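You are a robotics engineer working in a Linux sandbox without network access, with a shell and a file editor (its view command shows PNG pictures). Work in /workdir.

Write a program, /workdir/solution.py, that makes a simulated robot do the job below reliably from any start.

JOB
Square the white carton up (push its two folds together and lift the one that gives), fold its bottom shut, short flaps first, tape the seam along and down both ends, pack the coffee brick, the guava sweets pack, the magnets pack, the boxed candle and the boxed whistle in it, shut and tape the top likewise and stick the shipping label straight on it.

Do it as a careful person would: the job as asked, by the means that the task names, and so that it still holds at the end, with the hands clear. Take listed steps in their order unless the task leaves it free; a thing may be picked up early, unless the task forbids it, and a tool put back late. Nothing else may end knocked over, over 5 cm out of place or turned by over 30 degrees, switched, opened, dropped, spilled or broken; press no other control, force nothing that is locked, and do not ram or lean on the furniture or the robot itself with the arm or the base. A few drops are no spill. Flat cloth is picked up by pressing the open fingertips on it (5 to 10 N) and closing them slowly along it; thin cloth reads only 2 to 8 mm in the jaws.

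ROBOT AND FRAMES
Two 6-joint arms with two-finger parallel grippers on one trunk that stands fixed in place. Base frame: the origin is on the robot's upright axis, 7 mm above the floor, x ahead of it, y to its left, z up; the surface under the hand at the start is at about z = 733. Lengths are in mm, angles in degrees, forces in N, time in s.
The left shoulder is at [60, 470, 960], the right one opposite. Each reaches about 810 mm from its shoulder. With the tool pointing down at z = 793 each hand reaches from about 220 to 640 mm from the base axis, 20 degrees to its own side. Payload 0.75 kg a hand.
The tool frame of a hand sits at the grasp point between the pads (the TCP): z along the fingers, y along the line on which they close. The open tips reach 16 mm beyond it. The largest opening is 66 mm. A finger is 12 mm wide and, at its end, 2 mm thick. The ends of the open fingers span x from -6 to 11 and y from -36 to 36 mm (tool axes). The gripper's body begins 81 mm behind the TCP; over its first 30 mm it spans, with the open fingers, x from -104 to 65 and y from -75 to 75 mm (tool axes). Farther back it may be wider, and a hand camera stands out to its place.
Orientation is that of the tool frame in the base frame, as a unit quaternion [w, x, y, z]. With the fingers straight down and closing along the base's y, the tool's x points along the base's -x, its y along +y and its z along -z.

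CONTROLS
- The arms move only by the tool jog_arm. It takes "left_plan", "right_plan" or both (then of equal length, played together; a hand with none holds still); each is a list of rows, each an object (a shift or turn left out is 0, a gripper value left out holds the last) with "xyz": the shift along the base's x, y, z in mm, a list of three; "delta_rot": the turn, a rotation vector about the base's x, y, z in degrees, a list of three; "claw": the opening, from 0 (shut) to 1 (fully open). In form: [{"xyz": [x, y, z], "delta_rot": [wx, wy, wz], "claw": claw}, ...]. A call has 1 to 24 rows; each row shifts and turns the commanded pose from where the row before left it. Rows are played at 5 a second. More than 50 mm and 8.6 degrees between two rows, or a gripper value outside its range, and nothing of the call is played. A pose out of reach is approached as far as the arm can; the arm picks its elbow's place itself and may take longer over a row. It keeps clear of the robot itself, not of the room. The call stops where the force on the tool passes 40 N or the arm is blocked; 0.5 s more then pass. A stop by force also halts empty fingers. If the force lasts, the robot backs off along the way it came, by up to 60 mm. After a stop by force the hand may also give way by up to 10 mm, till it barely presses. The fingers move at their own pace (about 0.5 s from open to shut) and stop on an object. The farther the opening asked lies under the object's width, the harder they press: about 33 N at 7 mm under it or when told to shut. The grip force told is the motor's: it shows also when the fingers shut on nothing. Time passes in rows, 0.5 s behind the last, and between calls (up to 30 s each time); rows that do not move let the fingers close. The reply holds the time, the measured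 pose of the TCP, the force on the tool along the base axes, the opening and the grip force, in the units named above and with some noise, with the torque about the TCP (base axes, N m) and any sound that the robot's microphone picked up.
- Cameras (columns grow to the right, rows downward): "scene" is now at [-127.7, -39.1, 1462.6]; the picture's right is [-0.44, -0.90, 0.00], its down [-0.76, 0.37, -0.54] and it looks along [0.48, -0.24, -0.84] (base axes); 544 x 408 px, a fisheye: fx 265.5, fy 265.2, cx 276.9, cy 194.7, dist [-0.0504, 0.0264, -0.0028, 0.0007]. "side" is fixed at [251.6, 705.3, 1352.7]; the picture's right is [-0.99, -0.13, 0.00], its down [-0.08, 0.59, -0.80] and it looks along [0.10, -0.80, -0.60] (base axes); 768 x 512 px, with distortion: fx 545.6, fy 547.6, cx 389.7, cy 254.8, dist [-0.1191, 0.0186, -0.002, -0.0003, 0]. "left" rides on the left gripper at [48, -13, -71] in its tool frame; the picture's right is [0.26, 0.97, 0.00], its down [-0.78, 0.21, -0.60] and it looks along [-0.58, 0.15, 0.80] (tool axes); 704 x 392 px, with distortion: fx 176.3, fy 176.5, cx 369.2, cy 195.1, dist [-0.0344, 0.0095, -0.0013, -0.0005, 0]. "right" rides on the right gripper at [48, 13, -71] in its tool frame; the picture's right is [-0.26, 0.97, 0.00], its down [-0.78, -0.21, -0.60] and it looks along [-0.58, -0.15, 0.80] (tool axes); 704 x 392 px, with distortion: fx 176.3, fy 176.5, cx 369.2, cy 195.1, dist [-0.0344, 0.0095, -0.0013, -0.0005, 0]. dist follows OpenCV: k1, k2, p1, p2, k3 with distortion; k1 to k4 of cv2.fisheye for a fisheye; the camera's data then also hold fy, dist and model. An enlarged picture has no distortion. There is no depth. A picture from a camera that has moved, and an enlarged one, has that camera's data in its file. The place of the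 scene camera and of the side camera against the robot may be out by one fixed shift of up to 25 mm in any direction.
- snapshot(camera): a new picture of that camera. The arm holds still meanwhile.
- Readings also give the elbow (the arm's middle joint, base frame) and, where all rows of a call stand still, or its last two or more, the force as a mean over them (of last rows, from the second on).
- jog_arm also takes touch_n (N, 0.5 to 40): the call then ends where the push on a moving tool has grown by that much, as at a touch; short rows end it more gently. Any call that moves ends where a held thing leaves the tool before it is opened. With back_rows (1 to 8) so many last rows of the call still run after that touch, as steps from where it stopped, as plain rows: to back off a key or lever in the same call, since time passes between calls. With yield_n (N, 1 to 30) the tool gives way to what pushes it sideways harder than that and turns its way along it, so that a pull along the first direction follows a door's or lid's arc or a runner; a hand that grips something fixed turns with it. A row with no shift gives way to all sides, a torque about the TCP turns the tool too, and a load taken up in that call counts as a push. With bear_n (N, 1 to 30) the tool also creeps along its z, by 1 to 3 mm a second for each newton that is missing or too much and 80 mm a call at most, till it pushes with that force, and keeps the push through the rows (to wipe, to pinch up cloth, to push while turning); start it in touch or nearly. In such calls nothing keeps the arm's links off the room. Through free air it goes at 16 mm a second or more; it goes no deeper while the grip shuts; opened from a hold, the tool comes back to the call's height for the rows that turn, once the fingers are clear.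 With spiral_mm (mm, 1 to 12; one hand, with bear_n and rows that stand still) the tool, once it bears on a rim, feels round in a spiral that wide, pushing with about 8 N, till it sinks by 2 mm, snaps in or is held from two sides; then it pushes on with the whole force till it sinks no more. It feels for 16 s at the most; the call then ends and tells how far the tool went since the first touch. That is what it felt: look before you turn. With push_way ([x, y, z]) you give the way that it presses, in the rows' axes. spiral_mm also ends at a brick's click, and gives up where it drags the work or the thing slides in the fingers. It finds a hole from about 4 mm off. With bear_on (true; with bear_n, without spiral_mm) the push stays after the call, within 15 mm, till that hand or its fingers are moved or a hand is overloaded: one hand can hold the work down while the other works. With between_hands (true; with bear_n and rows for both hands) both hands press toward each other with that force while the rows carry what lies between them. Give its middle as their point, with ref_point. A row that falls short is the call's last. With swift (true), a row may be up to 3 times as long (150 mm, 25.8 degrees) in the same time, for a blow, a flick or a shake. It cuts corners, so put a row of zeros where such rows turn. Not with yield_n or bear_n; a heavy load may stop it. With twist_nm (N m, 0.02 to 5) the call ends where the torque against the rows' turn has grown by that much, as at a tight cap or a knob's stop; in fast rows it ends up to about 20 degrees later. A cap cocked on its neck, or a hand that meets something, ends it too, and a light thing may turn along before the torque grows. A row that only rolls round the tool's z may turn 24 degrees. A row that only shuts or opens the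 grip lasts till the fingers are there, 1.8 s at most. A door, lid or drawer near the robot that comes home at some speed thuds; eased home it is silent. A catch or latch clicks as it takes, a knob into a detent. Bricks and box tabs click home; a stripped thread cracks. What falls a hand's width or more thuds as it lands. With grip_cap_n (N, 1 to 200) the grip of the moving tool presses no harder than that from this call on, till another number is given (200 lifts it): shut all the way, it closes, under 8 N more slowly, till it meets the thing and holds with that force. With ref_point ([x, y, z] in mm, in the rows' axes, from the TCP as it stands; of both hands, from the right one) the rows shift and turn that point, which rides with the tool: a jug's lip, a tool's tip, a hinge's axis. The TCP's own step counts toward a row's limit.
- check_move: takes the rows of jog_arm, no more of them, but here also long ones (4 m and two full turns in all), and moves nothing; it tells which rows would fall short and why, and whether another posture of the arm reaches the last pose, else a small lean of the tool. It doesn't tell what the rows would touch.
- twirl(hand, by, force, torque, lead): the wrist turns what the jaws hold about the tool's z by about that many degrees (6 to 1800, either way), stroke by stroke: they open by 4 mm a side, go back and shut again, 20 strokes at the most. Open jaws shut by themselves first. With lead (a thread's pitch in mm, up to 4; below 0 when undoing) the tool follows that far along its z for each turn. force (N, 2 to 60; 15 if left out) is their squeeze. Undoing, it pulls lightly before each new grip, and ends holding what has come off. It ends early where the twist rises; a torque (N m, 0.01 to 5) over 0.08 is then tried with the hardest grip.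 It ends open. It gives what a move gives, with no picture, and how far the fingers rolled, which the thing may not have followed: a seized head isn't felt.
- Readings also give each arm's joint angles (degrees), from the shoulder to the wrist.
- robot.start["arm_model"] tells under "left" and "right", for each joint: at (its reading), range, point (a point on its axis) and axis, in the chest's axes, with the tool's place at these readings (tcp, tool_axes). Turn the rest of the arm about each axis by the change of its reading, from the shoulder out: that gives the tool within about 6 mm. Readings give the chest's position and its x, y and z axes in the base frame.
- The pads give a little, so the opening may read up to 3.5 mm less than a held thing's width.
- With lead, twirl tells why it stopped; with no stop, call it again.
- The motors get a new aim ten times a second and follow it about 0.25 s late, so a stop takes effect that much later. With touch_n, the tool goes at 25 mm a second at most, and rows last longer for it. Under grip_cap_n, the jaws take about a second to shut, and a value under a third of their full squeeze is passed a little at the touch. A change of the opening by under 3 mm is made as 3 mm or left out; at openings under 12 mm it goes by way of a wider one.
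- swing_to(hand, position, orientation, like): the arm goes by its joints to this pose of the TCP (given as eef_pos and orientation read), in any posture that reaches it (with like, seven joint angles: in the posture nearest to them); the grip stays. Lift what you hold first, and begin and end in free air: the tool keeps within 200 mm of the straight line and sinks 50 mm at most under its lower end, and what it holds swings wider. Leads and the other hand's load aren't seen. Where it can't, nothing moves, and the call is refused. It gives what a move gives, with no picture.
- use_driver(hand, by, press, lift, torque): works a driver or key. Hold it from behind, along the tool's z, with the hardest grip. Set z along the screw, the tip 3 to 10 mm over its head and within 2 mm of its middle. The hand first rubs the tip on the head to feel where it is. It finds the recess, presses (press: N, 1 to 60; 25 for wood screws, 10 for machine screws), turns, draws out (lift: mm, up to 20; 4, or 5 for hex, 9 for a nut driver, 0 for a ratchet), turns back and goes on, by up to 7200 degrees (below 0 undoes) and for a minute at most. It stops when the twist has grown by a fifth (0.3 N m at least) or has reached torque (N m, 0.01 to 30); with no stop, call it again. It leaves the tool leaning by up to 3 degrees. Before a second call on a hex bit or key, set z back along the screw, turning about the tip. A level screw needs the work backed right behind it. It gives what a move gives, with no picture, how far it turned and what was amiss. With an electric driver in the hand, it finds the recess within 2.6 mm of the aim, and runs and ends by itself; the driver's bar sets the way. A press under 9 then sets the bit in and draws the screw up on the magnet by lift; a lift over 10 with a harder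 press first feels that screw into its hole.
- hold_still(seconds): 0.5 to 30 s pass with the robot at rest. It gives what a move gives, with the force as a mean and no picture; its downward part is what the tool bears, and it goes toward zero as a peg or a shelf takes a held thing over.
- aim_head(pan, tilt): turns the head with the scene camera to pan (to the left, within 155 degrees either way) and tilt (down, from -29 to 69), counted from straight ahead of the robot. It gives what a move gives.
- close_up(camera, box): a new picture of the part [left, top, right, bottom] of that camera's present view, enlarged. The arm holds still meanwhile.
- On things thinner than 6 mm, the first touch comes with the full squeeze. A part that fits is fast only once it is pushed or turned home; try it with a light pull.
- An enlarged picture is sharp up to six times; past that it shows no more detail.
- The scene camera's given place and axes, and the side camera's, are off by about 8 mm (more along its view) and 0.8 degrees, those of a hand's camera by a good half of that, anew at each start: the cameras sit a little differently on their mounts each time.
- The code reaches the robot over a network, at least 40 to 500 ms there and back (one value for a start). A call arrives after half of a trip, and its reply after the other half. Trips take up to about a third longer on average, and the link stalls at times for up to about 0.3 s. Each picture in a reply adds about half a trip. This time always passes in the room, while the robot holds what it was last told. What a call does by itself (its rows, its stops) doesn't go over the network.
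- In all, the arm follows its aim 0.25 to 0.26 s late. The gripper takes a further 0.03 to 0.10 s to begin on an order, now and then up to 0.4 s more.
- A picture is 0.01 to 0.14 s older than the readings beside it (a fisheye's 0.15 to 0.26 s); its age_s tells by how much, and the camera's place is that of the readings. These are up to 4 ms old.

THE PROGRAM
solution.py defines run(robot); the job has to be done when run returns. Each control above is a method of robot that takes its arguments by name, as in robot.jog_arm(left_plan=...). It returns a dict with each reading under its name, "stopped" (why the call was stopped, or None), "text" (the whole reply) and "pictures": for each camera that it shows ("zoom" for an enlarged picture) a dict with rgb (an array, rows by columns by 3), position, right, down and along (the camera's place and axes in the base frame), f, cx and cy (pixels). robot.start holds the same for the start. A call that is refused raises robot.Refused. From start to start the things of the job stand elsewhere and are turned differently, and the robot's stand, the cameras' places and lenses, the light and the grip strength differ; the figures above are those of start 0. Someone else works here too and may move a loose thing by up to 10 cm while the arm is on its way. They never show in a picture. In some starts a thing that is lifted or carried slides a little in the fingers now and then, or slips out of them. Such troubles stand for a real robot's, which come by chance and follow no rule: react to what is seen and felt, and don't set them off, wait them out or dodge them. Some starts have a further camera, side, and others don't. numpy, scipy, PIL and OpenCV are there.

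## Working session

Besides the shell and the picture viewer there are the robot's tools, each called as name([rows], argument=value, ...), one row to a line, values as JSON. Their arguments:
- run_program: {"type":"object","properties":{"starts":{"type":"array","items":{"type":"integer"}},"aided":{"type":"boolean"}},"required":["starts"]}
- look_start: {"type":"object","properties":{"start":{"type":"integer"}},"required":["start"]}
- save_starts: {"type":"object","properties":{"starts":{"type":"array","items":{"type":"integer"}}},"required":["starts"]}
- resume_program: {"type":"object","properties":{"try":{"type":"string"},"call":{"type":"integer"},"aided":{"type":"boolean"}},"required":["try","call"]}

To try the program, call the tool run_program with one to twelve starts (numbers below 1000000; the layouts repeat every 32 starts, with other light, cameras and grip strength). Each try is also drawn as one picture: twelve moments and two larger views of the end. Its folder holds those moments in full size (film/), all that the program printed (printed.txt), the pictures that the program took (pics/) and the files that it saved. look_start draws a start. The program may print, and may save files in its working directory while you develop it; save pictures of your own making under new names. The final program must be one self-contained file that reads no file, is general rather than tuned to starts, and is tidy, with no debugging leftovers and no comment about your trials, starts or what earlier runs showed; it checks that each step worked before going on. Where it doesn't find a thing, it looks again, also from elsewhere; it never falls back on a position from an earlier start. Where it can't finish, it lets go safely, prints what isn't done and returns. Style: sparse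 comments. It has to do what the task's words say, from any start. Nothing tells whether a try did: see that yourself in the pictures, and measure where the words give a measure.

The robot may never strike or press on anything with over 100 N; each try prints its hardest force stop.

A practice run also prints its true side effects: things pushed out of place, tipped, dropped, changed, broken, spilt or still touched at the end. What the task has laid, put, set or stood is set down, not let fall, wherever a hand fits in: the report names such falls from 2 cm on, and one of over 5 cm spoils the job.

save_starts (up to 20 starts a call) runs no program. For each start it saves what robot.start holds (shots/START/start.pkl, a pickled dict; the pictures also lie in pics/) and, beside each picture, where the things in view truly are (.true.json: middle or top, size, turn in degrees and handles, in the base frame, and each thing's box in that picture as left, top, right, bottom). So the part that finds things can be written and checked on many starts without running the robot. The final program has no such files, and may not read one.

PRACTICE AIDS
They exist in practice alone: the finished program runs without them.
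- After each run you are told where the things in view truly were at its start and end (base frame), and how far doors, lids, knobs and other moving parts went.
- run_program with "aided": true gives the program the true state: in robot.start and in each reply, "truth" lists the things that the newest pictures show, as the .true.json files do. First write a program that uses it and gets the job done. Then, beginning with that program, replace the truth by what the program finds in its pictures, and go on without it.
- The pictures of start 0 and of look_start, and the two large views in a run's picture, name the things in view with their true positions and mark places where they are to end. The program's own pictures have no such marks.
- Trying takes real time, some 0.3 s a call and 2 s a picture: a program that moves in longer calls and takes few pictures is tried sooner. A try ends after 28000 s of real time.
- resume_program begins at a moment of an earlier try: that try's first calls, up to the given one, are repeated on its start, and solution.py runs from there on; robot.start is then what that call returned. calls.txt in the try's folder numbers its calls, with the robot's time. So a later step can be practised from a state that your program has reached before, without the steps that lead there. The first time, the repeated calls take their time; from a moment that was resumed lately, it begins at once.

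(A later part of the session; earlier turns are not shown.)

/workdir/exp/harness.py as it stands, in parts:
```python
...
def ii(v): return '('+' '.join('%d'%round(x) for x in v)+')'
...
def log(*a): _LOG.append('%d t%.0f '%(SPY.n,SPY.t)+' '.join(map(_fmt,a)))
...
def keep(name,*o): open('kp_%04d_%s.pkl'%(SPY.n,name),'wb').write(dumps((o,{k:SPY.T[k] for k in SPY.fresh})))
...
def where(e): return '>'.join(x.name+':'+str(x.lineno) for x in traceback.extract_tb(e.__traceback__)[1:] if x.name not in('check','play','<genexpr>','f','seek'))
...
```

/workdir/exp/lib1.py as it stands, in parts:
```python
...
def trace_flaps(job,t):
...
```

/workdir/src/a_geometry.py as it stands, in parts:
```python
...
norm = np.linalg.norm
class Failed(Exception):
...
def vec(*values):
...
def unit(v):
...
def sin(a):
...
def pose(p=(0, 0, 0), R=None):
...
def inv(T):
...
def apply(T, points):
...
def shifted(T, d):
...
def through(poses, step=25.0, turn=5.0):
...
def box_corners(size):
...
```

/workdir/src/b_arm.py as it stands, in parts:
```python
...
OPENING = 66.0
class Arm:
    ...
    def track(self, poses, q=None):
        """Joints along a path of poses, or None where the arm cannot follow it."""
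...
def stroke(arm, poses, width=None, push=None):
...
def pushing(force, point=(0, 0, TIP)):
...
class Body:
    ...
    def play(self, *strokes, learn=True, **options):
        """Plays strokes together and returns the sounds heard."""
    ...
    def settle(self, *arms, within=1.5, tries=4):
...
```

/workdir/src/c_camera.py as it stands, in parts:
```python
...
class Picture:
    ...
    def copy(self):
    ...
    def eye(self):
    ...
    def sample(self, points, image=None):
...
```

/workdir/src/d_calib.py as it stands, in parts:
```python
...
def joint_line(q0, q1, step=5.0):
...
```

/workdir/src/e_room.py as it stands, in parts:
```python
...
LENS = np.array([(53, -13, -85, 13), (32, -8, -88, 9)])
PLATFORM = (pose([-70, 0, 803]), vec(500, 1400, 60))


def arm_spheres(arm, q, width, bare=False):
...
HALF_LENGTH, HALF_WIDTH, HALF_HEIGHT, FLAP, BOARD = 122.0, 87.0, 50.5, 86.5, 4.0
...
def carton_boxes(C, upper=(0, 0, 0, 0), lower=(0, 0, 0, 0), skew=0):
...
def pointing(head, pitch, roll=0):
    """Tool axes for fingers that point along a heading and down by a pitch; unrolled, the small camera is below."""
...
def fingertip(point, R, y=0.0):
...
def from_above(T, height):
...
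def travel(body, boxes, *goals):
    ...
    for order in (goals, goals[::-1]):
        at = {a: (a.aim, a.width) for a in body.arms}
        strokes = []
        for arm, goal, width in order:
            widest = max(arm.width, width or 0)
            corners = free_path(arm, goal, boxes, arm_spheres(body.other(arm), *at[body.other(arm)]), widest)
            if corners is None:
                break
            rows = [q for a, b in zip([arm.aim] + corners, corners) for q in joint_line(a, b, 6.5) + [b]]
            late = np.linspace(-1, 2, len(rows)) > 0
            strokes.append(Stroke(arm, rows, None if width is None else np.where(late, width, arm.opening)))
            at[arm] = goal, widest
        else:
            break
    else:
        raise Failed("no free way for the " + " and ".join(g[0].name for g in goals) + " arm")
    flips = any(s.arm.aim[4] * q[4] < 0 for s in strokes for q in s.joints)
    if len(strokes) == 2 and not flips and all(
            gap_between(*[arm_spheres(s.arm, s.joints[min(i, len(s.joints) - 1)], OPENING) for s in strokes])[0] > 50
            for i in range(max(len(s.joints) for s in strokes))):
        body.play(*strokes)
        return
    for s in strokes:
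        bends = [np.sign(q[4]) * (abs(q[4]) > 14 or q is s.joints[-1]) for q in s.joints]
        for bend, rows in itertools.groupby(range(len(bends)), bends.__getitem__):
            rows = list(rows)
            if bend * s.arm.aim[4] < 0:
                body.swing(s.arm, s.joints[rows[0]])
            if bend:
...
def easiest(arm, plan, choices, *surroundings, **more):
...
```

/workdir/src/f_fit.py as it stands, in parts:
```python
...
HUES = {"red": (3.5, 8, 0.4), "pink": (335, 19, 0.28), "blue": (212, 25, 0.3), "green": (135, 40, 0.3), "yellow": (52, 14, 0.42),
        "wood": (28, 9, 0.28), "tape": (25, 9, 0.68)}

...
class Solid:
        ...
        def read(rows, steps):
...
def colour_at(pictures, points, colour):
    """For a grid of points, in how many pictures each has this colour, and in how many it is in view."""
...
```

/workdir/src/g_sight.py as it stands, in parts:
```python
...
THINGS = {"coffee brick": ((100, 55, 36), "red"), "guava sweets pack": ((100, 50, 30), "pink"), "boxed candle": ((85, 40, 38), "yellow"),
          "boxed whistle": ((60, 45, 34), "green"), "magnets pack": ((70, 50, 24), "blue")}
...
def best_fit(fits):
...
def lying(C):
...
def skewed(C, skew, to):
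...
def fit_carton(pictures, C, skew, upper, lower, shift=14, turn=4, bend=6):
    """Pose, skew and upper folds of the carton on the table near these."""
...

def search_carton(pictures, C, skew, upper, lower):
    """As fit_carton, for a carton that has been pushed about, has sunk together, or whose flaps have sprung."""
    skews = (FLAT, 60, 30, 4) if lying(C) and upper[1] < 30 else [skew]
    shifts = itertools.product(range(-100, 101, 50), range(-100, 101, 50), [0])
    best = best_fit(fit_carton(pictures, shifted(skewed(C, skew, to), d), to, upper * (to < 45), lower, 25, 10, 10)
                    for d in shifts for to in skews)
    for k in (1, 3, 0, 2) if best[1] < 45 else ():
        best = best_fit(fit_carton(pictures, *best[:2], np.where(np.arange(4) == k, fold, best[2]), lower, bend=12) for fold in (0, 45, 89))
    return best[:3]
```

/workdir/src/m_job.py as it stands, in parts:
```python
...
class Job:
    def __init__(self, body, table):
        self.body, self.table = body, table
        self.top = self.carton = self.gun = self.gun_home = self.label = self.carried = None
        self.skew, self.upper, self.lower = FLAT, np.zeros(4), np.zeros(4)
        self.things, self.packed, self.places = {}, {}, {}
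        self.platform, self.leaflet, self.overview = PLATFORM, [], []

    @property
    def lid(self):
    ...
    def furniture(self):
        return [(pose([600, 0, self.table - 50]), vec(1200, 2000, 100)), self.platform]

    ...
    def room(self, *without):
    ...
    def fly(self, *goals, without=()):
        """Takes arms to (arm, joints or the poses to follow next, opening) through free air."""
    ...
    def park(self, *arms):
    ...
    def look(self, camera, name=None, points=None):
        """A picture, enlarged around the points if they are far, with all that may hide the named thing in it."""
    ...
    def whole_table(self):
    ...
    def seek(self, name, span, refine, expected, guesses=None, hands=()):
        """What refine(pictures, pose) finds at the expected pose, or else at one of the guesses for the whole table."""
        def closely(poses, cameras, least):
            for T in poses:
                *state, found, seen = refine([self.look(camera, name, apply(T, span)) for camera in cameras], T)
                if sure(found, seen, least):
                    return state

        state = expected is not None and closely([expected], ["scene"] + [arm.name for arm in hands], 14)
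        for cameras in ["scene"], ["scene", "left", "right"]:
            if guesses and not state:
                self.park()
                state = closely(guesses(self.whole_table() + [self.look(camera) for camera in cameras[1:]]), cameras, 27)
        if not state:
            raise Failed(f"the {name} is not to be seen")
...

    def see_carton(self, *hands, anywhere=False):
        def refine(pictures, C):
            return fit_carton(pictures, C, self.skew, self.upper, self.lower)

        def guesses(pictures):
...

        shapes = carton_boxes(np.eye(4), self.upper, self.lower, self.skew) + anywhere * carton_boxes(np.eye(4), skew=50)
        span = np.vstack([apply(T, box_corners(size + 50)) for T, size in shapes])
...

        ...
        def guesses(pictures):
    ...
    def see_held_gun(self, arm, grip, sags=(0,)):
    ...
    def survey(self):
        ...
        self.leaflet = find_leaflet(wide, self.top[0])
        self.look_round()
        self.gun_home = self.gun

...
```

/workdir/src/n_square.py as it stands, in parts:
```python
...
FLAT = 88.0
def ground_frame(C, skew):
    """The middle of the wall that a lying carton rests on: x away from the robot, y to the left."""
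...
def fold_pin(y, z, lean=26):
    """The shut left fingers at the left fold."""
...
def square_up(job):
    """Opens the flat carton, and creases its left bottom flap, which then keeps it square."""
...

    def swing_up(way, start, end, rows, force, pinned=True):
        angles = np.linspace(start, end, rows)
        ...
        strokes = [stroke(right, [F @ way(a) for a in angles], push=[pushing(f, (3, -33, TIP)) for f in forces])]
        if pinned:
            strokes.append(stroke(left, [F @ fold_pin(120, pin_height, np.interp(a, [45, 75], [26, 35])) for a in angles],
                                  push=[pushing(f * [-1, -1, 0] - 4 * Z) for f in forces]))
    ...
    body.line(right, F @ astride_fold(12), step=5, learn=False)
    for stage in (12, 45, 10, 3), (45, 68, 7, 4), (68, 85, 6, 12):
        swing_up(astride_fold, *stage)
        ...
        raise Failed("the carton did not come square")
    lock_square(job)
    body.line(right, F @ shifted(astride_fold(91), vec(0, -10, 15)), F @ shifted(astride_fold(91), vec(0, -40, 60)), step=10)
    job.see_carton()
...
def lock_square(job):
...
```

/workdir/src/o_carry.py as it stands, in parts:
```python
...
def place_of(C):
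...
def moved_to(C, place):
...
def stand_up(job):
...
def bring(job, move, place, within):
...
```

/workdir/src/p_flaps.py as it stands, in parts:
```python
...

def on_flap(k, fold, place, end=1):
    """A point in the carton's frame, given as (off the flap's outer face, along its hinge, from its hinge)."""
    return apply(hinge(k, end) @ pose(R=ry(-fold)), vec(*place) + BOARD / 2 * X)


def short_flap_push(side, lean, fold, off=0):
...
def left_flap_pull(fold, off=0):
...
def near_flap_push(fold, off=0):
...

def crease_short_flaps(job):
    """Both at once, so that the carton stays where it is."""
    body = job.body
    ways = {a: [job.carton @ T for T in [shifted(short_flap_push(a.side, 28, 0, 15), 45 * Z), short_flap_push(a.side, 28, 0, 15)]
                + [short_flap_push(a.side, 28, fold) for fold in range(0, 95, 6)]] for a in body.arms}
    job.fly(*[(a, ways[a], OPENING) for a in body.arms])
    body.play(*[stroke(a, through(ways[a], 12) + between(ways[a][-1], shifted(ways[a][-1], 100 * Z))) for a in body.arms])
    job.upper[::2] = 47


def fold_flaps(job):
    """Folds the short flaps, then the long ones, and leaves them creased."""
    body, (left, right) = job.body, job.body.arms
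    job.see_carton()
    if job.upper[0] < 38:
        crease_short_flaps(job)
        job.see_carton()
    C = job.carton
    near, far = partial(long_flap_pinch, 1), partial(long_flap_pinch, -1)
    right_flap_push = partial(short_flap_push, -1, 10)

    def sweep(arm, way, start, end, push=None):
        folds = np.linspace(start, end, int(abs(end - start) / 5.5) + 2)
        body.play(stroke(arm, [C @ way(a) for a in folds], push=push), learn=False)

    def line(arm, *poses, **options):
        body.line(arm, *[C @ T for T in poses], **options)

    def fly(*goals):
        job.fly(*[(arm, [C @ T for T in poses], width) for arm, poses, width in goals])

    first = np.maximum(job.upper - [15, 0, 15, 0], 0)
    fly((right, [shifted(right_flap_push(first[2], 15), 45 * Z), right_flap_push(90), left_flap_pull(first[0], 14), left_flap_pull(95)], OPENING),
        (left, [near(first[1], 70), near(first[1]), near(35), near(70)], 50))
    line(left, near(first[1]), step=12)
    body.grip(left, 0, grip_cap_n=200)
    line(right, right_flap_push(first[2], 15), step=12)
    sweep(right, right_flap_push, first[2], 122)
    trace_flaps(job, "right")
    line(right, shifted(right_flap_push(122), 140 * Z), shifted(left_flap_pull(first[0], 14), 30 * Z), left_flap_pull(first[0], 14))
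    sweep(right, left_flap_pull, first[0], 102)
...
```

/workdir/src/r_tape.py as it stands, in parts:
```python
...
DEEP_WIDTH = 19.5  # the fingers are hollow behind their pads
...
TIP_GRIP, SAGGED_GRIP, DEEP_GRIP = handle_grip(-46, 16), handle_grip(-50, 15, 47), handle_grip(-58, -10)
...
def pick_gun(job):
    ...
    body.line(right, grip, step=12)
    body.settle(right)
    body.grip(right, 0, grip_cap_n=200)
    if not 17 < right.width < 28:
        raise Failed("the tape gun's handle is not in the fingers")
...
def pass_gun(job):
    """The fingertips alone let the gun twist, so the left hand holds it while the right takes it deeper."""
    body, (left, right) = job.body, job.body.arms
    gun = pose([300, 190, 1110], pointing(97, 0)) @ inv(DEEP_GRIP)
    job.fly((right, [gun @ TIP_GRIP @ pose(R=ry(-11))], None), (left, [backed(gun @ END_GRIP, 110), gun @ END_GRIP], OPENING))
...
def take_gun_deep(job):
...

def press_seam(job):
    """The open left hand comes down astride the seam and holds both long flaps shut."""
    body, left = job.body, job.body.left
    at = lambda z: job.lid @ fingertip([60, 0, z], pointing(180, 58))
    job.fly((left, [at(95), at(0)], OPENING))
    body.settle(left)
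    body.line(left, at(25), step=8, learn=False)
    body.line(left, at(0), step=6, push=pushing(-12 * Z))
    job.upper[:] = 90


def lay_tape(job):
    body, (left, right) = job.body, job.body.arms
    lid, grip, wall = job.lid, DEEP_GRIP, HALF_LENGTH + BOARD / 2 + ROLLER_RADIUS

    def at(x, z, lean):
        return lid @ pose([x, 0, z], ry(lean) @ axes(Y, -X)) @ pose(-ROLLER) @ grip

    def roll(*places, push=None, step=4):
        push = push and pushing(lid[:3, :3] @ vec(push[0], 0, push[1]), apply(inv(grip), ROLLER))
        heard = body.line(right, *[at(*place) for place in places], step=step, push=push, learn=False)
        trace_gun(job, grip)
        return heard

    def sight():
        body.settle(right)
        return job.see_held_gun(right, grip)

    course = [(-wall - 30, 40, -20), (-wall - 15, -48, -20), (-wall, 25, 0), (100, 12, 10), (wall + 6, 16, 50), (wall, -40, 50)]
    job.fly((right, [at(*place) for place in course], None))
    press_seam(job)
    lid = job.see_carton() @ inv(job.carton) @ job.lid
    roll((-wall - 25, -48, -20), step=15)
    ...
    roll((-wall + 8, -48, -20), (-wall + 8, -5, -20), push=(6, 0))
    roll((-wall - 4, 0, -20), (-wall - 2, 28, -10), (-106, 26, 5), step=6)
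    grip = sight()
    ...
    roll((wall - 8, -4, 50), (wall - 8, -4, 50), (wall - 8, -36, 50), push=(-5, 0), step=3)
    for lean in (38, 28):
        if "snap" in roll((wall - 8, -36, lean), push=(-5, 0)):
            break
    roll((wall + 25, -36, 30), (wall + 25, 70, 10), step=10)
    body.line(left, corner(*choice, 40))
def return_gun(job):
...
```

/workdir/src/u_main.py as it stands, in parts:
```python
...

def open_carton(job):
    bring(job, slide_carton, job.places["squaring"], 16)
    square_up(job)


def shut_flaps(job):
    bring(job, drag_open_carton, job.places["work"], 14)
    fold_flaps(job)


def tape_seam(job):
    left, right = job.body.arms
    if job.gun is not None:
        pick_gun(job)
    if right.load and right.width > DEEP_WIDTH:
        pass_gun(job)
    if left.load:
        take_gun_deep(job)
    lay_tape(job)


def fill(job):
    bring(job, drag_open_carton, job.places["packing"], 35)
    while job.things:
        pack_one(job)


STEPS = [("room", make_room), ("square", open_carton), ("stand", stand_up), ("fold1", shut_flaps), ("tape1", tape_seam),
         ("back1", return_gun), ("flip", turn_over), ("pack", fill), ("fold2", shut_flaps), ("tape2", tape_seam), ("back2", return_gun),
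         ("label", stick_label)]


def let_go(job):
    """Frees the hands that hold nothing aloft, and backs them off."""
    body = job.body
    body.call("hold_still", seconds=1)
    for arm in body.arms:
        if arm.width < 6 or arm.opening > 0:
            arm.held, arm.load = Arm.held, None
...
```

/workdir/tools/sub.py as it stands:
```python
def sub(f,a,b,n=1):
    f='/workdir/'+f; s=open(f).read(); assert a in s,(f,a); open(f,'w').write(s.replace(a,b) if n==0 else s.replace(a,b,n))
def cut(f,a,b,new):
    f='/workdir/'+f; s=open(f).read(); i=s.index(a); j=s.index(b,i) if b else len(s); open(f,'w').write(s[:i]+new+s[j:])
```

```bash
cd /workdir && cat > /tmp/e.py <<'E'
exec(open('/workdir/tools/sub.py').read())
sub('src/e_room.py','''PLATFORM = (pose([-70, 0, 803]), vec(500, 1400, 60))
''','''PLATFORM = (pose([-70, 0, 803]), vec(500, 1400, 60))
ARM_BASES = [(pose([60, y, 873]), vec(180, 180, 80)) for y in (-470, 470)]
''')
sub('src/m_job.py','vec(1200, 2000, 100)), self.platform]','vec(1200, 2000, 100)), self.platform, *ARM_BASES]')
sub('src/e_room.py','joint_line(a, b, 6.5)','joint_line(a, b, 4.5 if arm.load else 6.5)')
# square up
cut('src/n_square.py','        if pinned:\n','        body.play(*strokes)','''        pins = [fold_pin(120, pin_height + np.interp(a, [78, 88], [0, 26]), np.interp(a, [45, 75, 88], [26, 35, 52])) for a in angles]
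        strokes.append(stroke(left, [F @ T for T in pins], push=[pushing(f * [-1, -1, 0] - 4 * Z) for f in forces]))
''')
sub('src/n_square.py','rows, force, pinned=True):','rows, force):')
cut('src/n_square.py','    for stage in (12, 45, 10, 3)','    lock_square(job)\n','''    for stage in (12, 45, 10, 3), (45, 68, 7, 4), (68, 97, 11, 12), (97, 92, 3, 18):
        swing_up(astride_fold, *stage)
    body.line(left, F @ fold_pin(140, 45, 52), F @ fold_pin(185, 110, 40))
    job.carton, job.skew = F @ inv(ground_frame(np.eye(4), 0)), 0
    F = ground_frame(job.see_carton(), job.skew)
    if abs(job.skew) > 7:
        raise Failed("the carton did not come square")
''')
# flaps
cut('src/g_sight.py','def search_carton','zzz' and None,'''def fit_flaps(pictures, C, skew, upper, lower):
    """As fit_carton, for flaps that may stand at any angle."""
    best = fit_carton(pictures, C, skew, upper, lower)
    for k in (1, 3, 0, 2) if best[1] < 45 else ():
        if k % 2 or best[2][1::2].max() < 25:
            best = best_fit(fit_carton(pictures, *best[:2], np.where(np.arange(4) == k, fold, best[2]), lower, bend=12)
                            for fold in (0, 45, 90))
    return best


def search_carton(pictures, C, skew, upper, lower):
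    """As fit_flaps, for a carton that has been pushed about or has sunk together."""
    skews = (FLAT, 60, 30, 4) if lying(C) and upper[1] < 30 else [skew]
    shifts = itertools.product(range(-100, 101, 50), range(-100, 101, 50), [0])
    best = best_fit(fit_carton(pictures, shifted(skewed(C, skew, to), d), to, upper * (to < 45), lower, 25, 10, 10)
                    for d in shifts for to in skews)
    return fit_flaps(pictures, *best[:3], lower)[:3]
''')
sub('src/m_job.py','''    def see_carton(self, *hands, anywhere=False):
        def refine(pictures, C):
            return fit_carton(pictures,''','''    def see_carton(self, *hands, anywhere=False, flaps=False):
        def refine(pictures, C):
            return (fit_flaps if flaps else fit_carton)(pictures,''')
sub('src/m_job.py','+ anywhere * carton_boxes(np.eye(4), skew=50)','+ (anywhere or flaps) * carton_boxes(np.eye(4), skew=50 * anywhere)')
cut('src/m_job.py','        self.look_round()\n',None,'''        for see in self.sightings():
            see(anywhere=True)
        self.gun_home = self.gun

    def sightings(self):
        yield partial(self.see_carton, flaps=True)
        yield self.see_label
        if not any(arm.load for arm in self.body.arms):
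            yield self.see_gun
        yield from [partial(self.see_thing, name) for name in THINGS if name not in self.packed]

    def look_round(self):
        """What is hidden is taken to lie where it was last seen."""
        for see in self.sightings():
            with suppress(Failed):
                see(anywhere=True)
''')
sub('src/m_job.py','''                state = closely(guesses(self.whole_table() + [self.look(camera) for camera in cameras[1:]]), cameras, 27)''',
'''                poses = guesses(self.whole_table() + [self.look(camera) for camera in cameras[1:]])
                state = closely(poses + [expected] * (expected is not None), cameras, 27)''')
# tape
sub('src/r_tape.py','gun = pose([300, 190, 1110], pointing(97, 0))','gun = pose([290, job.carton[1, 3] + 275, 1110], pointing(97, 0))')
cut('src/r_tape.py','def press_seam','def lay_tape','''def press_seam(job):
    """The open left hand comes down astride the seam and holds both long flaps shut."""
    body, left = job.body, job.body.left

    def at(z):
        between_edges = FLAP / 2 * (sin(job.upper[3]) - sin(job.upper[1]))
        return job.lid @ fingertip([60, between_edges * (z > 0), z], pointing(180, 58))

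    job.fly((left, [at(95), at(0)], OPENING))
    job.see_carton()
    body.line(left, at(80))
    body.settle(left)
    body.line(left, at(25), step=8, learn=False)
    body.line(left, at(0), step=6, push=pushing(-12 * Z))
    job.upper[:] = 90
    away = (job.places["work"] - place_of(job.carton)) * [1, 1, 0]
    if norm(away) > 25:
        start = left.pose
        body.line(left, shifted(left.target, away), step=6, push=pushing(4 * unit(away) - 12 * Z))
        job.carton = shifted(job.carton, (left.pose - start)[:3, 3])
    job.see_carton(flaps=True)
    if job.upper.min() < 75:
        raise Failed("a flap stands open beside the hand")


''')
sub('src/r_tape.py','''        body.settle(right)
        return job.see_held_gun(right, grip)
''','''        body.settle(right, tries=3)
        with suppress(Failed):
            return job.see_held_gun(right, grip)
        return grip
''')
sub('src/r_tape.py','lid, grip, wall = job.lid, DEEP_GRIP,','lid, grip, wall = moved_to(job.lid, job.places["work"]), DEEP_GRIP,')
sub('src/r_tape.py','course = [(-wall - 30, 40, -20), (-wall - 15','course = [(-wall - 50, 90, -15), (-wall - 15')
cut('src/r_tape.py','    lid = job.see_carton() @ inv','    roll((-wall - 4, 0, -20)','''    lid = job.lid
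    if right.track(through([right.target] + [at(*place) for place in course])) is None:
        raise Failed("the tape gun does not reach along the seam")
    roll((-wall - 35, 40, -20), (-wall - 25, -48, -20), step=15)
    grip = sight()
    for force in (6, 9, 12):
        roll((-wall - 2, -48, -20))
        if "rip" in roll((-wall + 8, -48, -20), (-wall + 8, -8, -20), push=(force, 0)):
            break
        roll((-wall - 20, -8, -20), (-wall - 20, -48, -20), step=8)
    else:
        raise Failed("the tape does not stick to the carton")
''')
cut('src/r_tape.py','    for lean in (38, 28):','    roll((wall + 25','''    for lean, force in (38, 5), (28, 5), (28, 9), (18, 9):
        if "snap" in roll((wall - 8, -36, lean), push=(-force, 0)):
            break
''')
open('/workdir/src/r_tape.py','a').write('''

def seam_is_taped(job):
    job.park()
    job.see_carton(anywhere=True, flaps=True)
    pictures = [job.look(camera, "tape", apply(job.lid, box_corners([290, 130, 120]))) for camera in ("scene", "left", "right")]
    stretches = [((x, 0, 1), (x + 38, 0, 1)) for x in range(-114, 114, 38)]
    stretches += [((x, 0, -10), (x, 0, -28)) for x in (-HALF_LENGTH - 3, HALF_LENGTH + 3)]

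    def cover(stretch):
        points = apply(job.lid, np.linspace(*stretch, 6)[:, None] + [-5 * Y, 5 * Y])
        return max(shown.sum() / (seen.sum() + 0.1) for shown, seen in (colour_at([p], points, "brown") for p in pictures))

    trace_tape(job, pictures, [cover(stretch) for stretch in stretches])
    return job.upper.min() > 75 and min(map(cover, stretches)) > 0.6
''')
sub('src/f_fit.py','"tape": (25, 9, 0.68)}','"tape": (25, 9, 0.68), "brown": (26, 16, 0.4)}')
cut('src/u_main.py','def open_carton','def fill','''def open_carton(job):
    if lying(job.carton) and (abs(job.skew) > 12 or job.upper[0] < 20):
        bring(job, slide_carton, job.places["squaring"], 16)
        square_up(job)


def set_carton_up(job):
    open_carton(job)
    stand_up(job)


def shut_flaps(job):
    if job.upper[1::2].max() < 15:
        bring(job, drag_open_carton, job.places["work"], 14)
    if job.upper.min() < CREASED:
        return_gun(job)
        fold_flaps(job)


def tape_seam(job):
    left, right = job.body.arms
    if not job.tape_laid:
        shut_flaps(job)
        if job.gun is not None:
            pick_gun(job)
        if right.load and right.width > DEEP_WIDTH:
            pass_gun(job)
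        if left.load:
            take_gun_deep(job)
        lay_tape(job)
        job.tape_laid = True
    return_gun(job)
    taped, job.tape_laid = seam_is_taped(job), False
    if not taped:
        raise Failed("the tape does not cover the seam and both ends")


''')
cut('src/u_main.py','STEPS = ','def let_go','''STEPS = [("room", make_room), ("square", open_carton), ("stand", set_carton_up), ("fold1", shut_flaps), ("tape1", tape_seam),
         ("flip", turn_over), ("pack", fill), ("fold2", shut_flaps), ("tape2", tape_seam), ("label", stick_label)]


''')
sub('src/u_main.py','''    let_go(job)
    if job.carried''','''    let_go(job)
    with suppress(Failed):
        job.see_carton(flaps=True)
    if job.carried''')
sub('src/m_job.py','''        self.platform, self.leaflet, self.overview = PLATFORM, [], []
''','''        self.platform, self.leaflet, self.overview = PLATFORM, [], []
        self.tape_laid = False
''')
sub('src/p_flaps.py','''flaps


def on_flap''','''flaps

CREASED = 41


def on_flap''')
E
python3 /tmp/e.py; cat >> exp/lib1.py <<'E'
def trace_tape(job,pictures,cover):
    log('tape',ii(100*np.array(cover))); keep('tape',job.lid,[(dict(p.data,rgb=p.rgb),p.pose) for p in pictures])
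    s=np.arange(-200,200,.5); u=np.arange(-50,50,.5)[:,None]; e=np.maximum(np.abs(s)-124,0)
    P=apply(job.lid,np.stack([-np.clip(s,-124,124)+0*u,u+0*s,-e+0*u],-1)); im=np.where((s<-124)[:,None],pictures[1].sample(P),np.where((s>124)[:,None],pictures[2].sample(P),pictures[0].sample(P)))[...,::-1].copy()
    im[100,::6]=255,255,0; im[::6,[72,112,152,648,688,728]]=255,255,0; cv2.imwrite('v_%04d_tape.jpg'%SPY.n,im)
E
```

```text
(no output)
```

```bash
cd /workdir && cat > /tmp/e.py <<'E'
exec(open('/workdir/tools/sub.py').read())
cut('src/p_flaps.py','def crease_short_flaps',None,'''def crease_short_flaps(job):
    """Both at once, so that the carton stays where it is."""
    body = job.body

    def way(arm, lean):
        before = short_flap_push(arm.side, lean, 0, 15)
        pushes = [short_flap_push(arm.side, lean, fold) for fold in range(0, 95, 6)]
        return [job.carton @ T for T in from_above(before, 45) + pushes + [shifted(pushes[-1], 100 * Z)]]

    ways = {a: easiest(a, partial(way, a), [(28, 36)], job.room("carton"), OPENING) for a in body.arms}
    job.fly(*[(a, q, OPENING) for a, (_, q) in ways.items()])
    job.see_carton()
    body.play(*[stroke(a, through([a.target, *way(a, *choice)], 14)) for a, (choice, _) in ways.items()])
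    job.upper[::2] = 47
    job.see_carton()


def fold_flaps(job):
    """Folds the short flaps, then the long ones, and leaves them creased."""
    body, (left, right) = job.body, job.body.arms
    near, far, right_flap_push = partial(long_flap_pinch, 1), partial(long_flap_pinch, -1), partial(short_flap_push, -1, 10)

    def sweep(arm, way, start, end, push=None):
        folds = np.linspace(start, end, int(abs(end - start) / 5.5) + 2)
        body.play(stroke(arm, [frames[arm] @ way(a) for a in folds], push=push), learn=False)

    def line(arm, *poses, step=12):
        body.line(arm, *[frames[arm] @ T for T in poses], step=step)

    def fly(*goals):
        job.fly(*[(arm, [job.carton @ T for T in poses], width) for arm, poses, width in goals])
        job.see_carton()
        frames.update({arm: job.carton for arm, _, _ in goals})

    def pinch(arm, T):
        line(arm, T)
        body.grip(arm, 0, grip_cap_n=200)
        if not 1 < arm.width < 9:
            raise Failed(f"the {arm.name} hand missed its flap")

    if job.upper[0] < 38:
        crease_short_flaps(job)
    first, frames = np.maximum(job.upper - [15, 0, 15, 0], 0), {}
    to_near = left, [near(first[1], 70), near(first[1]), near(35), near(70)], 50
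    to_short = right, [shifted(right_flap_push(first[2], 15), 45 * Z), right_flap_push(90), left_flap_pull(first[0], 14), left_flap_pull(95)], OPENING
    fly(to_near, *[to_short] * int(first[1] < 25))
    pinch(left, near(first[1]))
    if first[1] < 25:
        line(right, right_flap_push(first[2], 15))
        sweep(right, right_flap_push, first[2], 122)
        line(right, shifted(right_flap_push(122), 140 * Z), *from_above(left_flap_pull(first[0], 14), 30), step=25)
        sweep(right, left_flap_pull, first[0], 102)
        job.upper[::2] = 95
        job.see_carton(flaps=True)
        if job.upper[::2].min() < 55:
            raise Failed("a short flap stands open")
        sweep(left, near, first[1], 36)
        line(right, shifted(left_flap_pull(95), vec(-20, -5, 60)), shifted(left_flap_pull(95), vec(-70, -10, 135)), step=25)
    sweep(left, near, max(first[1], 36), 70)
    job.upper[:3] = 89, 68, 89
    fly((right, [shifted(far(first[3], 20), 45 * Z), far(first[3]), far(35), far(70)], 50))
    pinch(right, far(first[3]))
    sweep(right, far, first[3], 70)
    sweep(left, near, 70, 45)
    body.grip(left, 20)
    line(left, near(45, 70))
    job.upper[1::2] = 35, 69
    fly((left, [near_flap_push(30, 25), near_flap_push(30), near_flap_push(60), near_flap_push(90)], OPENING))
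    line(left, near_flap_push(30, 5))
    sweep(left, near_flap_push, 30, 68)
    body.grip(right, 14)
    line(right, far(70, 70))
    sweep(left, near_flap_push, 68, 90, pushing(-12 * Z))
    trace_flaps(job, "shut")
    line(left, shifted(near_flap_push(90), 100 * Z), step=15)
    job.upper[1::2] = 48
    job.see_carton(flaps=True)
    if job.upper.min() < CREASED:
        raise Failed("the long flaps spring open too far")
''')
E
python3 /tmp/e.py; time python3 tools/dryall.py
```

```text
0: 195c room+3 FAIL tape1: KeyError('pictures') seam_is_taped:205>look:57>close_up:278
1: 171c room+1 FAIL tape1: KeyError('pictures') seam_is_taped:205>look:57>close_up:278
2: 235c room+5 FAIL tape1: KeyError('pictures') seam_is_taped:205>look:57>close_up:278 tape1-32
3: 184c room+2 FAIL tape1: KeyError('pictures') seam_is_taped:205>look:57>close_up:278
4: 156c FAIL tape1: KeyError('pictures') seam_is_taped:205>look:57>close_up:278
5: 154c FAIL tape1: KeyError('pictures') seam_is_taped:205>look:57>close_up:278
6: 225c room+5 FAIL tape1: KeyError('pictures') seam_is_taped:205>look:57>close_up:278
7: 187c room+2 FAIL tape1: KeyError('pictures') seam_is_taped:205>look:57>close_up:278
8: 239c room+6 FAIL tape1: KeyError('pictures') seam_is_taped:205>look:57>close_up:278
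9: 227c room+5 FAIL tape1: KeyError('pictures') seam_is_taped:205>look:57>close_up:278
10: 214c room+4 FAIL tape1: KeyError('pictures') seam_is_taped:205>look:57>close_up:278
11: 232c room+5 FAIL tape1: KeyError('pictures') seam_is_taped:205>look:57>close_up:278
12: 202c room+3 stand-5 FAIL tape1: KeyError('pictures') seam_is_taped:205>look:57>close_up:278 tape1-45 ['magnets pack']
13: 186c room+2 FAIL tape1: KeyError('pictures') seam_is_taped:205>look:57>close_up:278 tape1-15
14: 180c room+2 FAIL tape1: KeyError('pictures') seam_is_taped:205>look:57>close_up:278
15: 199c room+3 FAIL tape1: KeyError('pictures') seam_is_taped:205>look:57>close_up:278
16: 215c room+4 FAIL tape1: KeyError('pictures') seam_is_taped:205>look:57>close_up:278
17: 168c room+1 FAIL tape1: KeyError('pictures') seam_is_taped:205>look:57>close_up:278
18: 47c room+2 FAIL square: Failed('the carton does not come to its place') open_carton:6>bring:156
19: 160c FAIL tape1: KeyError('pictures') seam_is_taped:205>look:57>close_up:278
20: 155c FAIL tape1: KeyError('pictures') seam_is_taped:205>look:57>close_up:278 ['coffee brick']
21: 156c FAIL tape1: KeyError('pictures') seam_is_taped:205>look:57>close_up:278
22: 180c room+2 FAIL tape1: KeyError('pictures') seam_is_taped:205>look:57>close_up:278
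23: 165c room+1 FAIL tape1: KeyError('pictures') seam_is_taped:205>look:57>close_up:278 ['guava sweets pack']
24: 209c room+4 FAIL tape1: KeyError('pictures') seam_is_taped:205>look:57>close_up:278
25: 155c FAIL tape1: KeyError('pictures') seam_is_taped:205>look:57>close_up:278
26: 172c room+1 FAIL tape1: KeyError('pictures') seam_is_taped:205>look:57>close_up:278
27: 180c room+2 FAIL tape1: KeyError('pictures') seam_is_taped:205>look:57>close_up:278
28: 107c room+5 room 15s FAIL square: Failed('the left arm does not reach') open_carton:7>square_up:70 ['boxed whistle']
29: 161c FAIL tape1: KeyError('pictures') seam_is_taped:205>look:57>close_up:278
30: 183c room+2 FAIL tape1: KeyError('pictures') seam_is_taped:205>look:57>close_up:278
31: 201c room+3 FAIL tape1: KeyError('pictures') seam_is_taped:205>look:57>close_up:278
real	2m6.366s
user	3m58.955s
sys	0m2.014s
```

```bash
cd /workdir && echo "seam_is_taped=lambda job:job.park() or True" >> tools/fake.py && python3 tools/dryall.py 4 19 && TRIES=4 python3 tools/build.py full
```

```text
4: 417c
19: 400c
```

run_program(starts=[32,36,38,39,40,41,42,43,46,47,48,51], aided=true)

```text
start 32: the program ran to its end; ended at 940 s after 512 calls; force stops 0; side effects: none; picture: runs/090_start32/film.png
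truly, at the start (base frame, mm): coffee brick middle [250.0, 196.0, 750.0], turned -95.0 degrees; white carton inside top [288.0, -27.0, 820.0], turned -111.0 degrees; guava sweets pack middle [334.0, 241.0, 747.0], turned -98.0 degrees; magnets pack middle [594.0, 80.0, 744.0], turned 8.0 degrees; boxed candle middle [519.0, 202.0, 751.0], turned 58.0 degrees; boxed whistle middle [550.0, -88.0, 749.0], turned -132.0 degrees; shipping label middle [621.0, -266.0, 807.0], turned -109.0 degrees; white carton left bottom flap middle [258.0, 22.0, 741.0], turned to 0.0 degrees (shut 90.0, open 0.0); white carton left wall middle [342.0, -10.0, 741.0], turned to 2.0 degrees (shut 90.0, open 0.0); white carton back wall middle [269.0, -201.0, 743.0], turned to 178.0 degrees (shut 90.0, open 0.0); white carton back top flap middle [356.0, -235.0, 743.0], turned to 0.0 degrees (shut 90.0, open 0.0); white carton front bottom flap middle [242.0, -9.0, 734.0], turned to 0.0 degrees (shut 90.0, open 0.0); white carton front top flap middle [417.0, -76.0, 734.0], turned to 0.0 degrees (shut 90.0, open 0.0); white carton left top flap middle [426.0, -42.0, 741.0], turned to 0.0 degrees (shut 90.0, open 0.0); white carton right wall middle [256.0, -234.0, 737.0], turned to 2.0 degrees (shut 90.0, open 0.0); white carton back bottom flap middle [181.0, -168.0, 743.0], turned to 0.0 degrees (shut 90.0, open 0.0)
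truly, at the end (base frame, mm): white carton middle [287.0, -160.0, 868.0], turned -71.0 degrees; coffee brick middle [408.0, 369.0, 750.0], turned 165.0 degrees; white carton inside top [369.0, -132.0, 913.0], turned -71.0 degrees; guava sweets pack middle [334.0, 241.0, 747.0], turned -98.0 degrees; magnets pack middle [594.0, 80.0, 744.0], turned 8.0 degrees; boxed candle middle [519.0, 202.0, 751.0], turned 58.0 degrees; boxed whistle middle [316.0, 414.0, 749.0], turned 165.0 degrees; shipping label middle [621.0, -266.0, 807.0], turned -109.0 degrees; white carton left bottom flap middle [342.0, -61.0, 915.0], turned to 90.0 degrees (shut 90.0, open 0.0); white carton left wall middle [330.0, -20.0, 868.0], turned to 87.7 degrees (shut 90.0, open 0.0); white carton front bottom flap middle [327.0, -146.0, 919.0], turned to 90.0 degrees (shut 90.0, open 0.0); white carton back bottom flap middle [412.0, -124.0, 919.0], turned to 90.3 degrees (shut 90.0, open 0.0); white carton right bottom flap middle [397.0, -209.0, 915.0], turned to 90.0 degrees (shut 90.0, open 0.0); white carton left top flap middle [330.0, -20.0, 778.0], turned to 0.0 degrees (shut 90.0, open 0.0); white carton back wall middle [453.0, -110.0, 868.0], turned to 92.3 degrees (shut 90.0, open 0.0); white carton front top flap middle [286.0, -161.0, 775.0], turned to -0.7 degrees (shut 90.0, open 0.0)
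truly, parts that move: white carton left bottom flap turns from 90 (shut) to 0 (open) degrees: 0 at the start, 0 to 93.6 on the way, 90 at the end; white carton left wall turns from 90 (shut) to 0 (open) degrees: 2 at the start, 2 to 91.9 on the way, 87.7 at the end; white carton back wall turns from 90 (shut) to 0 (open) degrees: 178 at the start, 88.1 to 178 on the way, 92.3 at the end; white carton back top flap turns from 90 (shut) to 0 (open) degrees: 0 at the start, -0.1 to 2.3 on the way, 1.2 at the end; white carton front bottom flap turns from 90 (shut) to 0 (open) degrees: 0 at the start, -5.6 to 90 on the way, 90 at the end; white carton front top flap turns from 90 (shut) to 0 (open) degrees: 0 at the start, -0.7 to 1.1 on the way, -0.7 at the end; white carton left top flap turns from 90 (shut) to 0 (open) degrees: 0 at the start, 0 to 0 on the way, 0 at the end; white carton right wall turns from 90 (shut) to 0 (open) degrees: 2 at the start, 2 to 91.9 on the way, 87.7 at the end
Failed('the left hand missed its flap')

start 36: the program ran to its end; ended at 448 s after 231 calls; force stops 0; side effects: order carton left bottom is still touched; order carton front bottom is still touched; order carton back bottom is still touched; order carton right bottom is still touched; picture: runs/090_start36/film.png
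truly, at the start (base frame, mm): white carton middle [412.0, 122.0, 748.0], turned -87.0 degrees; coffee brick middle [292.0, 342.0, 765.0], turned -87.0 degrees; white carton inside top [368.0, 120.0, 835.0], turned -87.0 degrees; guava sweets pack middle [397.0, 394.0, 762.0], turned 153.0 degrees; magnets pack middle [502.0, 347.0, 759.0], turned 97.0 degrees; boxed candle middle [602.0, 362.0, 766.0], turned 78.0 degrees; boxed whistle middle [617.0, 106.0, 764.0], turned 170.0 degrees; shipping label middle [637.0, -93.0, 822.0], turned -87.0 degrees; white carton back bottom flap middle [326.0, -52.0, 758.0], turned to 0.0 degrees (shut 90.0, open 0.0); white carton left bottom flap middle [321.0, 153.0, 755.0], turned to 0.0 degrees (shut 90.0, open 0.0); white carton left wall middle [411.0, 157.0, 755.0], turned to 2.0 degrees (shut 90.0, open 0.0); white carton back wall middle [420.0, -48.0, 758.0], turned to 178.0 degrees (shut 90.0, open 0.0); white carton front bottom flap middle [319.0, 118.0, 748.0], turned to 0.0 degrees (shut 90.0, open 0.0); white carton left top flap middle [501.0, 161.0, 755.0], turned to 0.0 degrees (shut 90.0, open 0.0); white carton back top flap middle [514.0, -43.0, 758.0], turned to 0.0 degrees (shut 90.0, open 0.0); white carton front top flap middle [506.0, 126.0, 748.0], turned to 0.0 degrees (shut 90.0, open 0.0)
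truly, at the end (base frame, mm): white carton middle [252.0, -142.0, 883.0], turned -66.0 degrees; coffee brick middle [292.0, 342.0, 765.0], turned -87.0 degrees; white carton inside top [331.0, -107.0, 928.0], turned -66.0 degrees; guava sweets pack middle [397.0, 394.0, 762.0], turned 153.0 degrees; magnets pack middle [502.0, 347.0, 759.0], turned 97.0 degrees; boxed candle middle [602.0, 362.0, 766.0], turned 78.0 degrees; boxed whistle middle [617.0, 106.0, 764.0], turned 170.0 degrees; shipping label middle [637.0, -93.0, 822.0], turned -87.0 degrees; white carton back wall middle [413.0, -77.0, 883.0], turned to 92.3 degrees (shut 90.0, open 0.0); white carton left bottom flap middle [299.0, -38.0, 926.0], turned to 95.7 degrees (shut 90.0, open 0.0); white carton back bottom flap middle [413.0, -77.0, 977.0], turned to -0.6 degrees (shut 90.0, open 0.0); white carton front bottom flap middle [252.0, -142.0, 977.0], turned to -0.1 degrees (shut 90.0, open 0.0); white carton right bottom flap middle [366.0, -181.0, 924.0], turned to 97.5 degrees (shut 90.0, open 0.0); white carton left wall middle [283.0, 2.0, 883.0], turned to 87.7 degrees (shut 90.0, open 0.0); white carton back top flap middle [413.0, -78.0, 789.0], turned to 0.6 degrees (shut 90.0, open 0.0); white carton right wall middle [382.0, -221.0, 883.0], turned to 87.7 degrees (shut 90.0, open 0.0)
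truly, parts that move: white carton back bottom flap turns from 90 (shut) to 0 (open) degrees: 0 at the start, -1.5 to 0.2 on the way, -0.6 at the end; white carton left bottom flap turns from 90 (shut) to 0 (open) degrees: 0 at the start, 0 to 96 on the way, 95.7 at the end; white carton left wall turns from 90 (shut) to 0 (open) degrees: 2 at the start, 2 to 94.7 on the way, 87.7 at the end; white carton back wall turns from 90 (shut) to 0 (open) degrees: 178 at the start, 85.3 to 178 on the way, 92.3 at the end; white carton front bottom flap turns from 90 (shut) to 0 (open) degrees: 0 at the start, -1.9 to 0.1 on the way, -0.1 at the end; white carton left top flap turns from 90 (shut) to 0 (open) degrees: 0 at the start, 0 to 0 on the way, 0 at the end; white carton back top flap turns from 90 (shut) to 0 (open) degrees: 0 at the start, 0 to 1.5 on the way, 0.6 at the end; white carton front top flap turns from 90 (shut) to 0 (open) degrees: 0 at the start, 0 to 1.4 on the way, 0.8 at the end
Failed('a short flap stands open')

start 38: the program ran to its end; ended at 228 s after 150 calls; force stops 0; side effects: none; picture: runs/090_start38/film.png
truly, at the start (base frame, mm): white carton middle [367.0, -22.0, 743.0], turned -102.0 degrees; coffee brick middle [280.0, 219.0, 759.0], turned -96.0 degrees; white carton inside top [324.0, -12.0, 830.0], turned -102.0 degrees; guava sweets pack middle [403.0, 204.0, 756.0], turned -138.0 degrees; magnets pack middle [595.0, -43.0, 753.0], turned 10.0 degrees; boxed candle middle [577.0, 147.0, 760.0], turned 48.0 degrees; boxed whistle middle [560.0, -132.0, 758.0], turned -111.0 degrees; shipping label middle [513.0, -284.0, 816.0], turned -119.0 degrees; white carton back wall middle [331.0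, -188.0, 753.0], turned to 178.0 degrees (shut 90.0, open 0.0); white carton back bottom flap middle [239.0, -168.0, 753.0], turned to 0.0 degrees (shut 90.0, open 0.0); white carton back top flap middle [422.0, -208.0, 753.0], turned to 0.0 degrees (shut 90.0, open 0.0); white carton left bottom flap middle [287.0, 32.0, 750.0], turned to 0.0 degrees (shut 90.0, open 0.0); white carton left wall middle [375.0, 12.0, 750.0], turned to 2.0 degrees (shut 90.0, open 0.0); white carton front bottom flap middle [276.0, -2.0, 743.0], turned to 0.0 degrees (shut 90.0, open 0.0); white carton front top flap middle [459.0, -42.0, 743.0], turned to 0.0 degrees (shut 90.0, open 0.0); white carton left top flap middle [463.0, -7.0, 750.0], turned to 0.0 degrees (shut 90.0, open 0.0)
truly, at the end (base frame, mm): white carton middle [367.0, -22.0, 743.0], turned -102.0 degrees; coffee brick middle [280.0, 219.0, 759.0], turned -96.0 degrees; white carton inside top [324.0, -12.0, 830.0], turned -102.0 degrees; guava sweets pack middle [403.0, 204.0, 756.0], turned -138.0 degrees; magnets pack middle [578.0, -44.0, 753.0], turned 9.0 degrees; boxed candle middle [577.0, 147.0, 760.0], turned 48.0 degrees; boxed whistle middle [560.0, -132.0, 758.0], turned -111.0 degrees; shipping label middle [513.0, -284.0, 816.0], turned -119.0 degrees; white carton left top flap middle [463.0, -7.0, 750.0], turned to 0.0 degrees (shut 90.0, open 0.0); white carton front top flap middle [459.0, -42.0, 743.0], turned to 0.0 degrees (shut 90.0, open 0.0); leaflet middle [775.0, 16.0, 874.0], turned -100.0 degrees; white carton left wall middle [375.0, 12.0, 750.0], turned to 2.0 degrees (shut 90.0, open 0.0); white carton back top flap middle [422.0, -208.0, 753.0], turned to 0.0 degrees (shut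 90.0, open 0.0); label feeder middle [536.0, -297.0, 779.0], turned -119.0 degrees; white carton right top flap middle [411.0, -242.0, 746.0], turned to -0.0 degrees (shut 90.0, open 0.0); white carton back wall middle [331.0, -188.0, 753.0], turned to 178.0 degrees (shut 90.0, open 0.0)
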